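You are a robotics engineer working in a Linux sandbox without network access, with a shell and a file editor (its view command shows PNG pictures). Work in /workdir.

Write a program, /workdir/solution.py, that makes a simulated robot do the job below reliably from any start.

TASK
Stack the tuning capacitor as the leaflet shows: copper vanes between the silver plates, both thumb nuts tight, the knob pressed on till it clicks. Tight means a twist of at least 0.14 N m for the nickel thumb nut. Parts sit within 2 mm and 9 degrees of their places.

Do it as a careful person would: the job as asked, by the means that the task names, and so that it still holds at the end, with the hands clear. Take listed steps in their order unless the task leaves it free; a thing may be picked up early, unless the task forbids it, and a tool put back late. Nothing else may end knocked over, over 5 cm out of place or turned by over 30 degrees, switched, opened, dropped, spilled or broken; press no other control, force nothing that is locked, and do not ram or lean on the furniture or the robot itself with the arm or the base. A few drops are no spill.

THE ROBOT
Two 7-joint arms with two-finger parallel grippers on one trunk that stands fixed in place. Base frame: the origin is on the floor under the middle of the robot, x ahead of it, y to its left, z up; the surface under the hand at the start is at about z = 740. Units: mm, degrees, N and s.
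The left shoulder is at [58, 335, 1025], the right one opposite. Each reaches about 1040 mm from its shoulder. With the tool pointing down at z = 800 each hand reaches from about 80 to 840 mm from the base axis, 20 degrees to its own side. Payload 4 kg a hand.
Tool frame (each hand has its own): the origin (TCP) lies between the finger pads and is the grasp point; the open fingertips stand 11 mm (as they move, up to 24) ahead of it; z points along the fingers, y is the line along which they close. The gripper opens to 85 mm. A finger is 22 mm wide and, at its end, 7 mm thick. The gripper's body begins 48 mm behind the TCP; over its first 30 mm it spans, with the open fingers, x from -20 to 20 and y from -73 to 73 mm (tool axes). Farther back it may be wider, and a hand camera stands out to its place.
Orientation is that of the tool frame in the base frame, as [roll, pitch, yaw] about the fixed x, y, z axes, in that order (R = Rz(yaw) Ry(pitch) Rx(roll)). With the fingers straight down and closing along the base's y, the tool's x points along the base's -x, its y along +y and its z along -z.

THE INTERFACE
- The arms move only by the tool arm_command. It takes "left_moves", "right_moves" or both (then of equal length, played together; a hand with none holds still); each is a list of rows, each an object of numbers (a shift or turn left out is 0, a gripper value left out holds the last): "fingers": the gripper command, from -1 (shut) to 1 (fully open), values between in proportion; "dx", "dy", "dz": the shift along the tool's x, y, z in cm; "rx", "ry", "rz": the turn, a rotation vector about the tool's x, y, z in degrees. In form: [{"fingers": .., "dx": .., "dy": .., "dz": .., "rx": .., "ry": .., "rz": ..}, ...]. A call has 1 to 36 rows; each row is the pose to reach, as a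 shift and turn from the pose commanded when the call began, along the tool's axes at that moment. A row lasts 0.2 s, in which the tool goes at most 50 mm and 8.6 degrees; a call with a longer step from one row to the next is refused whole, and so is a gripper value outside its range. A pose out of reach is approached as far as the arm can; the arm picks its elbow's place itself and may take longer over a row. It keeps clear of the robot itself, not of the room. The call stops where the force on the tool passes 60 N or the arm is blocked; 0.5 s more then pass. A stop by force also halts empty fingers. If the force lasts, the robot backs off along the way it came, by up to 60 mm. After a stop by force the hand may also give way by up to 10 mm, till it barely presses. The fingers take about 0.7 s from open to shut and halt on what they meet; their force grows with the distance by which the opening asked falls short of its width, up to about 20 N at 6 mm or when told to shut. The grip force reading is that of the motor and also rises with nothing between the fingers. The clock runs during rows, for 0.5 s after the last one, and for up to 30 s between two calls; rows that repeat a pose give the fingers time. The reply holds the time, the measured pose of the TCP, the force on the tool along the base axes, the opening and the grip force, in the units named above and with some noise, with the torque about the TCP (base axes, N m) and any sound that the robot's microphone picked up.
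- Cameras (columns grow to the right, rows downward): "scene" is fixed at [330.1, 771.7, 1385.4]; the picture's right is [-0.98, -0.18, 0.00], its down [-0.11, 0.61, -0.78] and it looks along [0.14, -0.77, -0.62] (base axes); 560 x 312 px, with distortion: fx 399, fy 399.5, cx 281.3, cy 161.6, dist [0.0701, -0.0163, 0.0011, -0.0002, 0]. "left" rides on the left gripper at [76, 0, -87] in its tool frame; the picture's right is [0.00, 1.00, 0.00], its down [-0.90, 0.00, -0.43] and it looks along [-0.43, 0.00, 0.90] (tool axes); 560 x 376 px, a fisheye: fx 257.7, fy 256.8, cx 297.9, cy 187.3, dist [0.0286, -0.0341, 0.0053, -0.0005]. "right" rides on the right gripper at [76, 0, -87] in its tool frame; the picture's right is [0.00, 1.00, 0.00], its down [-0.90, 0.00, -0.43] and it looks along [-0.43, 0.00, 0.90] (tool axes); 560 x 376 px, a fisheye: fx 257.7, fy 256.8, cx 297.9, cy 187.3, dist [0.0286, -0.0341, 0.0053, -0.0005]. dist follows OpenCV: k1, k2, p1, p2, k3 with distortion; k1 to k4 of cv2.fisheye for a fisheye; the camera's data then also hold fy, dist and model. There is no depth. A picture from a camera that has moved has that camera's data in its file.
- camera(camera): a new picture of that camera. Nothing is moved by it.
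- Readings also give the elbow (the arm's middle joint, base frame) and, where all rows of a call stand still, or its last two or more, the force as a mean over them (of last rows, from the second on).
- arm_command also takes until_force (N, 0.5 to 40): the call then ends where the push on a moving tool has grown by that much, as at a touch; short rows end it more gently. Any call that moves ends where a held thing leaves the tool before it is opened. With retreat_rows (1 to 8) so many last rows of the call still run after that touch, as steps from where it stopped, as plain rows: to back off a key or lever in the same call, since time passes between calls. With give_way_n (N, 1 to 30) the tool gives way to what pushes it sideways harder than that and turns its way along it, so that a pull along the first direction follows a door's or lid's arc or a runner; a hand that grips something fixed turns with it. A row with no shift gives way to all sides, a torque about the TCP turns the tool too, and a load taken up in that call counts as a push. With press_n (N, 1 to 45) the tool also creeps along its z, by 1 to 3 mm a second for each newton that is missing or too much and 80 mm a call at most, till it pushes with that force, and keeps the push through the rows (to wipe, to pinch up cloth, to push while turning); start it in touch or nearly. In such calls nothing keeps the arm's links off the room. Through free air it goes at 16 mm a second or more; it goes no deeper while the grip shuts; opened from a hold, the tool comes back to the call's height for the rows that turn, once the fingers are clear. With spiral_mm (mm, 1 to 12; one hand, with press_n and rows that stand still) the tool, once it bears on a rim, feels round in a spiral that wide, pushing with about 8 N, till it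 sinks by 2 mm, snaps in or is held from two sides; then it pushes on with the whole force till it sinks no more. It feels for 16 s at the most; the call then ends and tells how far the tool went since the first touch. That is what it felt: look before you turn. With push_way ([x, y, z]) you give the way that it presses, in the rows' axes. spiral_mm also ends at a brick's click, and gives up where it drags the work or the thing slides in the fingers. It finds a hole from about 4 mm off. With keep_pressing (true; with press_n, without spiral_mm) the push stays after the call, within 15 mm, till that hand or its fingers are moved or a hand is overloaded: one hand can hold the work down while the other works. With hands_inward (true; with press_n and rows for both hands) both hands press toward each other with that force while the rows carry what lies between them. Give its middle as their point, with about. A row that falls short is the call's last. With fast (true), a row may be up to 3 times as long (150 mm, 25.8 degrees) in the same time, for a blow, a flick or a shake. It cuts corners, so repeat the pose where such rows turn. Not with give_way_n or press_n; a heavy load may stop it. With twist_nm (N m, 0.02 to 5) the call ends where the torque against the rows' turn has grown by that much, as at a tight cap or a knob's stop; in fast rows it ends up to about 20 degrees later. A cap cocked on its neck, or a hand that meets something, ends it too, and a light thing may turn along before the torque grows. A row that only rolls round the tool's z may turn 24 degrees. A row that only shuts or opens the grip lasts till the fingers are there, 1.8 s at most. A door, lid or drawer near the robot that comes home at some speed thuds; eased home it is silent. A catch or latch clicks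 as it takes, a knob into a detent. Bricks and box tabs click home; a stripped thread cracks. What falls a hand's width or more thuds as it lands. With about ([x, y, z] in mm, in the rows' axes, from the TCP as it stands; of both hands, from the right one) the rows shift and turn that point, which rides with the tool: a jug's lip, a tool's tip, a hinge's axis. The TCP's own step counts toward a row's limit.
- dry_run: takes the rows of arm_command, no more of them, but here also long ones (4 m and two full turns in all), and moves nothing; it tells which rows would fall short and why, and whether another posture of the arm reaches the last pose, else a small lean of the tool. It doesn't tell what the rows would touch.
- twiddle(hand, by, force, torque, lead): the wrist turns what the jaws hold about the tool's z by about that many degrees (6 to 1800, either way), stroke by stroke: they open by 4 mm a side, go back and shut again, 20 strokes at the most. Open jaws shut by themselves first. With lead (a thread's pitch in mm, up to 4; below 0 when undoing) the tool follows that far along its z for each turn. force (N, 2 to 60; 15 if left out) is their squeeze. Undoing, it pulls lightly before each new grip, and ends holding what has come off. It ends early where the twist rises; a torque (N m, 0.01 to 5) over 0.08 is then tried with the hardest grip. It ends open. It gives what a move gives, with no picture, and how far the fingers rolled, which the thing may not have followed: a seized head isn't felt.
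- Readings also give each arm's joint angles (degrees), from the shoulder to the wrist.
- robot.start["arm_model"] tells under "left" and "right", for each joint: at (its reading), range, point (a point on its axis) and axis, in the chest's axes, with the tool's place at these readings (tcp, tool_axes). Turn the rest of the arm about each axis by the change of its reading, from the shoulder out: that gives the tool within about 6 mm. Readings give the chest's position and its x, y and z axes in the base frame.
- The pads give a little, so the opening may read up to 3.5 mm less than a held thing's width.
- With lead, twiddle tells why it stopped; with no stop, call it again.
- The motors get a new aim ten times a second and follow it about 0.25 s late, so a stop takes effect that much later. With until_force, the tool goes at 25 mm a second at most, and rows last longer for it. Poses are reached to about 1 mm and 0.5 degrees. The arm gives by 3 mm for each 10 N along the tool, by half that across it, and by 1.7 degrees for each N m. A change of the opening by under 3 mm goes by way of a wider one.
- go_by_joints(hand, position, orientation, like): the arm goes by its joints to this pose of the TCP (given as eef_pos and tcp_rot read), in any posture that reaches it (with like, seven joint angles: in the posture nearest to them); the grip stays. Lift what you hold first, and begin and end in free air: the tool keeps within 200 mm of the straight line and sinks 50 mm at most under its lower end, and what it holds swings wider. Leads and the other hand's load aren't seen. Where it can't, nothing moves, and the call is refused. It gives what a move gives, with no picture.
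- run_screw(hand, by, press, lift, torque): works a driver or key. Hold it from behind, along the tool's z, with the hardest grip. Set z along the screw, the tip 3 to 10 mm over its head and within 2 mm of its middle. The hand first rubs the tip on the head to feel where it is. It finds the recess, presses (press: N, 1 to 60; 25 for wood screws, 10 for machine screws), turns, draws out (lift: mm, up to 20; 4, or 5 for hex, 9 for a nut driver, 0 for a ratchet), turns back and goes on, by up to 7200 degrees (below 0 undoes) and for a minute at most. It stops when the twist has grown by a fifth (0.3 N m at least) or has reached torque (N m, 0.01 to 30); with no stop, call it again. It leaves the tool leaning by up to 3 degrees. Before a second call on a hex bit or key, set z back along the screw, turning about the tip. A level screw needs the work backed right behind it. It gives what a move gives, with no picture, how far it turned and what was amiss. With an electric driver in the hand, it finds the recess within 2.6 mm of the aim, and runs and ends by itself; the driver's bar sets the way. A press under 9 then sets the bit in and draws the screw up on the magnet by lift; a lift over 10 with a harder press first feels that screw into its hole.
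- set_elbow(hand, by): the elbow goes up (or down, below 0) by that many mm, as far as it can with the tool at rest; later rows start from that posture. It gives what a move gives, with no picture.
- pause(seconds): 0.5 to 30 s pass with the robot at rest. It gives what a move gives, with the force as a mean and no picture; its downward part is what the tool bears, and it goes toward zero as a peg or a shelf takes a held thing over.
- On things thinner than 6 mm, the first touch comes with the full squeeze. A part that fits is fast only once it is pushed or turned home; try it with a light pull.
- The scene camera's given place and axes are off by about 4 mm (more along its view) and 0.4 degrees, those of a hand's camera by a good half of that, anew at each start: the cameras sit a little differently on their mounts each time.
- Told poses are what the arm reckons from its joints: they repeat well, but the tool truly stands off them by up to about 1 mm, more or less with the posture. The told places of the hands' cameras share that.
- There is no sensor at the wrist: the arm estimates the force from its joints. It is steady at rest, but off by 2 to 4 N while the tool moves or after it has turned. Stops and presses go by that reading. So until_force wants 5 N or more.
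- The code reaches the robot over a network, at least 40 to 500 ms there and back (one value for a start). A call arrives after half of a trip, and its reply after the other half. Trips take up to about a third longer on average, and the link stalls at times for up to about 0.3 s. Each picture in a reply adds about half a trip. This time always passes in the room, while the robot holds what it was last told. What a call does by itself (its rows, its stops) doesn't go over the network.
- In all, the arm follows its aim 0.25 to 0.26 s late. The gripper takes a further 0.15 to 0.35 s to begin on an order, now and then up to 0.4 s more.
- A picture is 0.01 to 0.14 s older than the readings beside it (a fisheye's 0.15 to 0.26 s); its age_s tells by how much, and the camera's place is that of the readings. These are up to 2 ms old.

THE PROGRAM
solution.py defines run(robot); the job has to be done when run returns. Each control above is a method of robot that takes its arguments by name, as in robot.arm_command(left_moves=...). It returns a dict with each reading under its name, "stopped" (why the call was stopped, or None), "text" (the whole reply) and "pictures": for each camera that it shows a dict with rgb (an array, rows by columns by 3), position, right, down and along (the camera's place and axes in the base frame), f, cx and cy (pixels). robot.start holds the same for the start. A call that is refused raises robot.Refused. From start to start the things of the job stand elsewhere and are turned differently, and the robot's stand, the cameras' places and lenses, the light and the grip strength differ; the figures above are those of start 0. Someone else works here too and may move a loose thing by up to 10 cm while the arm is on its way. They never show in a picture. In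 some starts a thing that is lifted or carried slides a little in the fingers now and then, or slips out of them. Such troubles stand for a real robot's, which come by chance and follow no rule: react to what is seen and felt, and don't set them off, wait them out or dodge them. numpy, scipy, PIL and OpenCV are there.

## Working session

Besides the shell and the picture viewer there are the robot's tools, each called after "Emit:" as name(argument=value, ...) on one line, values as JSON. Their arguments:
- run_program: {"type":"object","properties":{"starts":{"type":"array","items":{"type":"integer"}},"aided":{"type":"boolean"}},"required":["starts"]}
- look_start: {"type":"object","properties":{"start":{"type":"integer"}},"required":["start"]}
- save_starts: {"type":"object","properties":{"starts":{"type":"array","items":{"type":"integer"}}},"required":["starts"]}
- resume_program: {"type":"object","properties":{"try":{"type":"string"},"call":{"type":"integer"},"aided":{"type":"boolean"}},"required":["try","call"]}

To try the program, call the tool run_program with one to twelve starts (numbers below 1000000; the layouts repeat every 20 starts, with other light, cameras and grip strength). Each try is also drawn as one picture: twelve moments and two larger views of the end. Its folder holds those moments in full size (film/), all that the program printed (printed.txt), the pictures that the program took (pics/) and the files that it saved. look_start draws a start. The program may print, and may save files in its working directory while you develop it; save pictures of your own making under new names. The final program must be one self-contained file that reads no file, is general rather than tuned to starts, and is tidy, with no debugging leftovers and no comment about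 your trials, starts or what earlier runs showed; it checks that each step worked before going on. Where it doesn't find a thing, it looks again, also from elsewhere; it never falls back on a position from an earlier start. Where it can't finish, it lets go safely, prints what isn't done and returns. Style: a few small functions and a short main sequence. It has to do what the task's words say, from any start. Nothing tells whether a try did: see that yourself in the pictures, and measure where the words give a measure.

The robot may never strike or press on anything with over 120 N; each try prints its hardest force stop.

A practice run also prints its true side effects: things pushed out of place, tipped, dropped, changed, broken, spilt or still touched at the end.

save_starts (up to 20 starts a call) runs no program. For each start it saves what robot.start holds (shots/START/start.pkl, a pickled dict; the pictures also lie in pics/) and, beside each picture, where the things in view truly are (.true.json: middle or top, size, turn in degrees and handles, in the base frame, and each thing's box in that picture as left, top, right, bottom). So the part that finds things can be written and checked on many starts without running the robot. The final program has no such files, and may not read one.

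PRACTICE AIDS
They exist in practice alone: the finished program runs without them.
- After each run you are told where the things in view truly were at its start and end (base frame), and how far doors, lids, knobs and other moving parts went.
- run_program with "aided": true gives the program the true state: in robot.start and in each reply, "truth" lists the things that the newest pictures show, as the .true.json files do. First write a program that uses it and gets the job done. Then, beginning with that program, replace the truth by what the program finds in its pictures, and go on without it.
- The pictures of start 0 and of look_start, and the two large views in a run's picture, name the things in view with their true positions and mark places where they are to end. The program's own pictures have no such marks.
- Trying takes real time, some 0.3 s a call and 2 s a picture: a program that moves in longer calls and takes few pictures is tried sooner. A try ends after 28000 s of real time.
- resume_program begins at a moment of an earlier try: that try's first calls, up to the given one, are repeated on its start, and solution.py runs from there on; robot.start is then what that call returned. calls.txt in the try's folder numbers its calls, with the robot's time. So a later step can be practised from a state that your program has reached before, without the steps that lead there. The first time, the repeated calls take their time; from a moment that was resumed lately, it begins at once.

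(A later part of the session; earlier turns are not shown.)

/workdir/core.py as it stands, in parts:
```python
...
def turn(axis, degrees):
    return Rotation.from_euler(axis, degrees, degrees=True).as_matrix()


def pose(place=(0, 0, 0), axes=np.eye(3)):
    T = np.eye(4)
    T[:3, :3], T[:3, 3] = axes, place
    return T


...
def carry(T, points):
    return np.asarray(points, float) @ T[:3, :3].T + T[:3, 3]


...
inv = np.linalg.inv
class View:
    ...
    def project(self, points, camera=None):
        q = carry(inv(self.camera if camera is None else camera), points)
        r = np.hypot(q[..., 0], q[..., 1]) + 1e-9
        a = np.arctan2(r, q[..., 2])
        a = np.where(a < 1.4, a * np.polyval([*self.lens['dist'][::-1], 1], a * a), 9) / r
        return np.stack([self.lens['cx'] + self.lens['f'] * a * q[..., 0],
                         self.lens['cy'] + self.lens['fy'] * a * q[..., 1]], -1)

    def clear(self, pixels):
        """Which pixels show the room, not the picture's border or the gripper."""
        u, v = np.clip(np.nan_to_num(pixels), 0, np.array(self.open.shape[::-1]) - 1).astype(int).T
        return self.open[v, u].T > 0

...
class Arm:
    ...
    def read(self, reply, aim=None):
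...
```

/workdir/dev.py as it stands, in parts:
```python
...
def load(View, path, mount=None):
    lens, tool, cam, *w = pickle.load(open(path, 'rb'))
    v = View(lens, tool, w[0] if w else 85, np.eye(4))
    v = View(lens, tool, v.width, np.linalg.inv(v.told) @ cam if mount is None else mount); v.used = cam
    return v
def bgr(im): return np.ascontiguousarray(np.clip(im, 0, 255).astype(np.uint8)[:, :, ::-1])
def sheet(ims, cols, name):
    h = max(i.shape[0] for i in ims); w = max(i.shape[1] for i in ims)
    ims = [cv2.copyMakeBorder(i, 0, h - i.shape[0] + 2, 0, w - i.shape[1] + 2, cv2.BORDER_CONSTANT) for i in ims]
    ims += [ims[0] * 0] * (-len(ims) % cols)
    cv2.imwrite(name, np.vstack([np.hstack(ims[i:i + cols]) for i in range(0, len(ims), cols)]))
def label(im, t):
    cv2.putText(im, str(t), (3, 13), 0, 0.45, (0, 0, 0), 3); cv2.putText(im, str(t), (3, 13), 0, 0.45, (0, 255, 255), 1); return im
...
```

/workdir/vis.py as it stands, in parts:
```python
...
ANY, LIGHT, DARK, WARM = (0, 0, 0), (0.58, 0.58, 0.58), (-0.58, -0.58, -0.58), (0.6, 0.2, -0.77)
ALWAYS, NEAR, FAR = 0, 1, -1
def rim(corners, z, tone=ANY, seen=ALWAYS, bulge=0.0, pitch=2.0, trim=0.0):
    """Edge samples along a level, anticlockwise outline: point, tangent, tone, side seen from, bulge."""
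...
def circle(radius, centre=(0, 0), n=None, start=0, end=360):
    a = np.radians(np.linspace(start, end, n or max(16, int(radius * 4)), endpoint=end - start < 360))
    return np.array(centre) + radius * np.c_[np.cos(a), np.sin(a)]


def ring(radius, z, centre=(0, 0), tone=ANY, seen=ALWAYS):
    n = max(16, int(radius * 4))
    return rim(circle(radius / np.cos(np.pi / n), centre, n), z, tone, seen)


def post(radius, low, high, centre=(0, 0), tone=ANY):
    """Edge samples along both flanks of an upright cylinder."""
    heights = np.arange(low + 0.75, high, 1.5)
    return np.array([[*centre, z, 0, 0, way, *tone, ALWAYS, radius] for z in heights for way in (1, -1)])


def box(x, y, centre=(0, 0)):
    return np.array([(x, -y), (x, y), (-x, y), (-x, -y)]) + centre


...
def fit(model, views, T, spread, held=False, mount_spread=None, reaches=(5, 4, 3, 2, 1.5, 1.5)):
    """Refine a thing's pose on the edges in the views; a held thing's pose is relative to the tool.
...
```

```bash
cd /workdir && mkdir -p old && cp core.py vis.py parts.py exp.py expb.py old/ && cat > parts.py <<'E'


# ---------------------------------------------------------------- the kit (mm; x runs from the shaft to the rods)

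TABLE, MAT, RAIL = 740.0, 751.0, 760.4
RODS, SHAFT, ROD_TOP, SHAFT_TOP = [(15, 45), (15, -45)], (-13, 0), 100.5, 103.0


def mirrored(half):
    return np.array([(x, -y) for x, y in half[::-1]] + half, float)


MAT_OUTLINE, FOOT = box(164.7, 280), box(53, 72)
MAT_EDGES = rim(MAT_OUTLINE, 0, BLUE, pitch=6, trim=4)
FRAME_EDGES = np.vstack([rim(box(45.3, 64.3), 17.6, LIGHT, FAR, bulge=3.6, trim=3),
                         rim(box(48.7, 67.6), 14.8, LIGHT, NEAR, trim=4),
                         ring(2, ROD_TOP, RODS[0]), ring(2, ROD_TOP, RODS[1]), ring(2, SHAFT_TOP, SHAFT),
                         *[post(3, 87.5, 98.5, centre) for centre in (*RODS, SHAFT)]])
COLLAR_EDGES = np.vstack([edges for c, r, z in ((RODS[0], 6.9, 32.5), (RODS[1], 6.9, 32.5), (SHAFT, 9.4, 38.5))
                          for edges in (ring(r, z, c, WARM, FAR), ring(r, 21.3, c, WARM, NEAR), post(r, 22, 31, c, WARM))])
LYING_EDGES = np.vstack([ring(6.5, 10, seen=FAR), ring(6.5, 10, seen=NEAR), ring(6.5, 0, seen=NEAR), post(6.5, 1, 9)])


class Kind:
    """A kind of part: its outline and edges, and its width and height where the fingers take it."""

    def __init__(self, name, outline, edges, width, height, round_):
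        self.name, self.outline, self.edges = name, outline, np.vstack(edges)
        self.width, self.height, self.round = width, height, round_


PLATE_OUTLINE = mirrored([(20.1, 36.1), (6.2, 53.1), (-16, 53.1)])
VANE_OUTLINE = np.vstack([circle(42.1, n=25, start=-90, end=90), [(-9.1, 8), (-9.1, -8)]])
TOP_OUTLINE = mirrored([(10.1, 54.9), (-13.8, 54.9), (-40.8, 13)])
PLATE = Kind('silver plate', PLATE_OUTLINE,
             [rim(PLATE_OUTLINE, 1.5, trim=1), ring(3.1, 1.5, (0, 45)), ring(3.1, 1.5, (0, -45))], 36, 1.5, False)
VANE = Kind('copper vane', VANE_OUTLINE,
            [rim(VANE_OUTLINE, 1.8, pitch=2.5), ring(9.5, 11.9), rim(box(3.1, 3.1), 11.9, DARK, pitch=1, trim=0.7)],
            19, 11.5, False)
TOP = Kind('top plate', TOP_OUTLINE,
           [rim(TOP_OUTLINE, 6, seen=FAR, trim=1), rim(TOP_OUTLINE, 0, seen=NEAR, trim=1), ring(3.4, 6, (0, 45)),
            ring(3.4, 6, (0, -45)), ring(8.1, 13, (-28, 0), WARM), ring(3.2, 13, (-28, 0), DARK)], 51, 6, False)
SPACER = Kind('spacer', circle(6.6), [ring(6.6, 10), ring(3.7, 10, tone=DARK), ring(6.3, 0, seen=NEAR), post(6.4, 1, 9)],
              13, 10, True)
NUT = Kind('thumb nut', circle(11.5), [ring(10.95, 13.5), ring(3.03, 13.5, tone=DARK), ring(10.7, 0, seen=NEAR)], 22, 13, True)
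KNOB = Kind('knob', circle(21), [ring(20.9, 0.3, tone=DARK), ring(14.7, 17.8)], 30, 19, True)
E
sed -i 's/^ANY, LIGHT, DARK, WARM = .*/ANY, LIGHT, DARK = (0, 0, 0), (0.58, 0.58, 0.58), (-0.58, -0.58, -0.58)\nWARM, BLUE = (0.6, 0.2, -0.77), (-0.77, 0, 0.64)/' vis.py
cat > find.py <<'E'


# ---------------------------------------------------------------- finding the things

def ramp(value, low, high):
    return np.clip((value - low) / (high - low), 0, 1)


def beyond(outline, T, places):
    """How far places lie outside a convex outline that stands at a pose (below 0: inside)."""
    corners = carry(T, np.c_[outline, np.zeros(len(outline))])[:, :2]
    sides = np.roll(corners, -1, 0) - corners
    normals = np.sign(T[2, 2]) * sides[:, ::-1] * (1, -1) / np.linalg.norm(sides, axis=1)[:, None]
    return np.max(places @ normals.T - np.sum(corners * normals, 1), -1)


def steepest(views, T, count=3):
    """The views that show a place best."""
    shown = [view for view in views if view.clear(view.project(T[None, :3, 3]))[0]]
    return sorted(shown, key=lambda view: np.linalg.norm(view.camera[:3, 3] - T[:3, 3]))[:count]


def lying(P):
    return abs(P[2, 2]) < 0.6


def middle(kind, P):
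    return carry(P, [0, 0, kind.height / 2])


def refine(kind, views, P, shift=4.0, rise=0.0, tilt=0.0, **options):
    """Fit a part's pose to the views, starting from P; shift, rise (mm) and tilt (degrees) say how far off it may be."""
    centre = pose(middle(kind, P))
    model = kind.edges.copy()
    own = inv(centre) @ P
    spin = 12 if kind is SPACER and lying(P) else 0 if kind.round else shift
    T, share = fit(kind.edges, views, P, [shift, shift, rise, tilt, tilt, spin], **options)
    return T, share
E
cat > t12.py <<'E'
import pickle,time,glob,sys,json
from dev import *
for f in 'core vis parts chart find'.split(): exec(open(f+'.py').read())
def truth(s):
    th=[]
    for f in glob.glob(f'shots/{s%20}/**/*.true.json',recursive=True):
        for t in json.load(open(f))['things']:
            if not any(t['name']==u['name'] and t['centre']==u['centre'] for u in th): th.append(t)
    return th
def views(s):
    fs=sorted(glob.glob(f'runs/012_start{s}/*sv.pkl')); vs=[load(View,f) for f in fs]
    t=[t for t in truth(s) if t['name']=='capacitor frame'][0]
    F,sh=fit(np.vstack([FRAME_EDGES,COLLAR_EDGES]),vs,pose([*t['centre'][:2],MAT],turn('z',t['yaw']+90)),[.3,.3,.01,0,0,.5],mount_spread=[3,3,3,.3,.3,.3],reaches=(6,5,4,3,3,2,1.5,1.5))
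    return vs
if __name__=='__main__':
  ims=[]
  for s in (2,3,6,9,10,14,15,16,18):
    vs=views(s)
    for t in truth(s):
        if t['name']=='brass spacer' and (t['tilt'] or len(ims)%27<2):
            T=pose(t['centre'])
            for v in steepest(vs,T):
                c=v.project(T[:3,3]); M=np.array([[5,0,-(c[0]-14)*5],[0,5,-(c[1]-14)*5]])
                ims.append(label(cv2.warpAffine(bgr(v.rgb),M,(140,140),flags=cv2.INTER_CUBIC),f"{s} {t['tilt']} {t['yaw']}"))
  sheet(ims,12,'v/p1.png')
E
python t12.py
```

```text
(no output)
```

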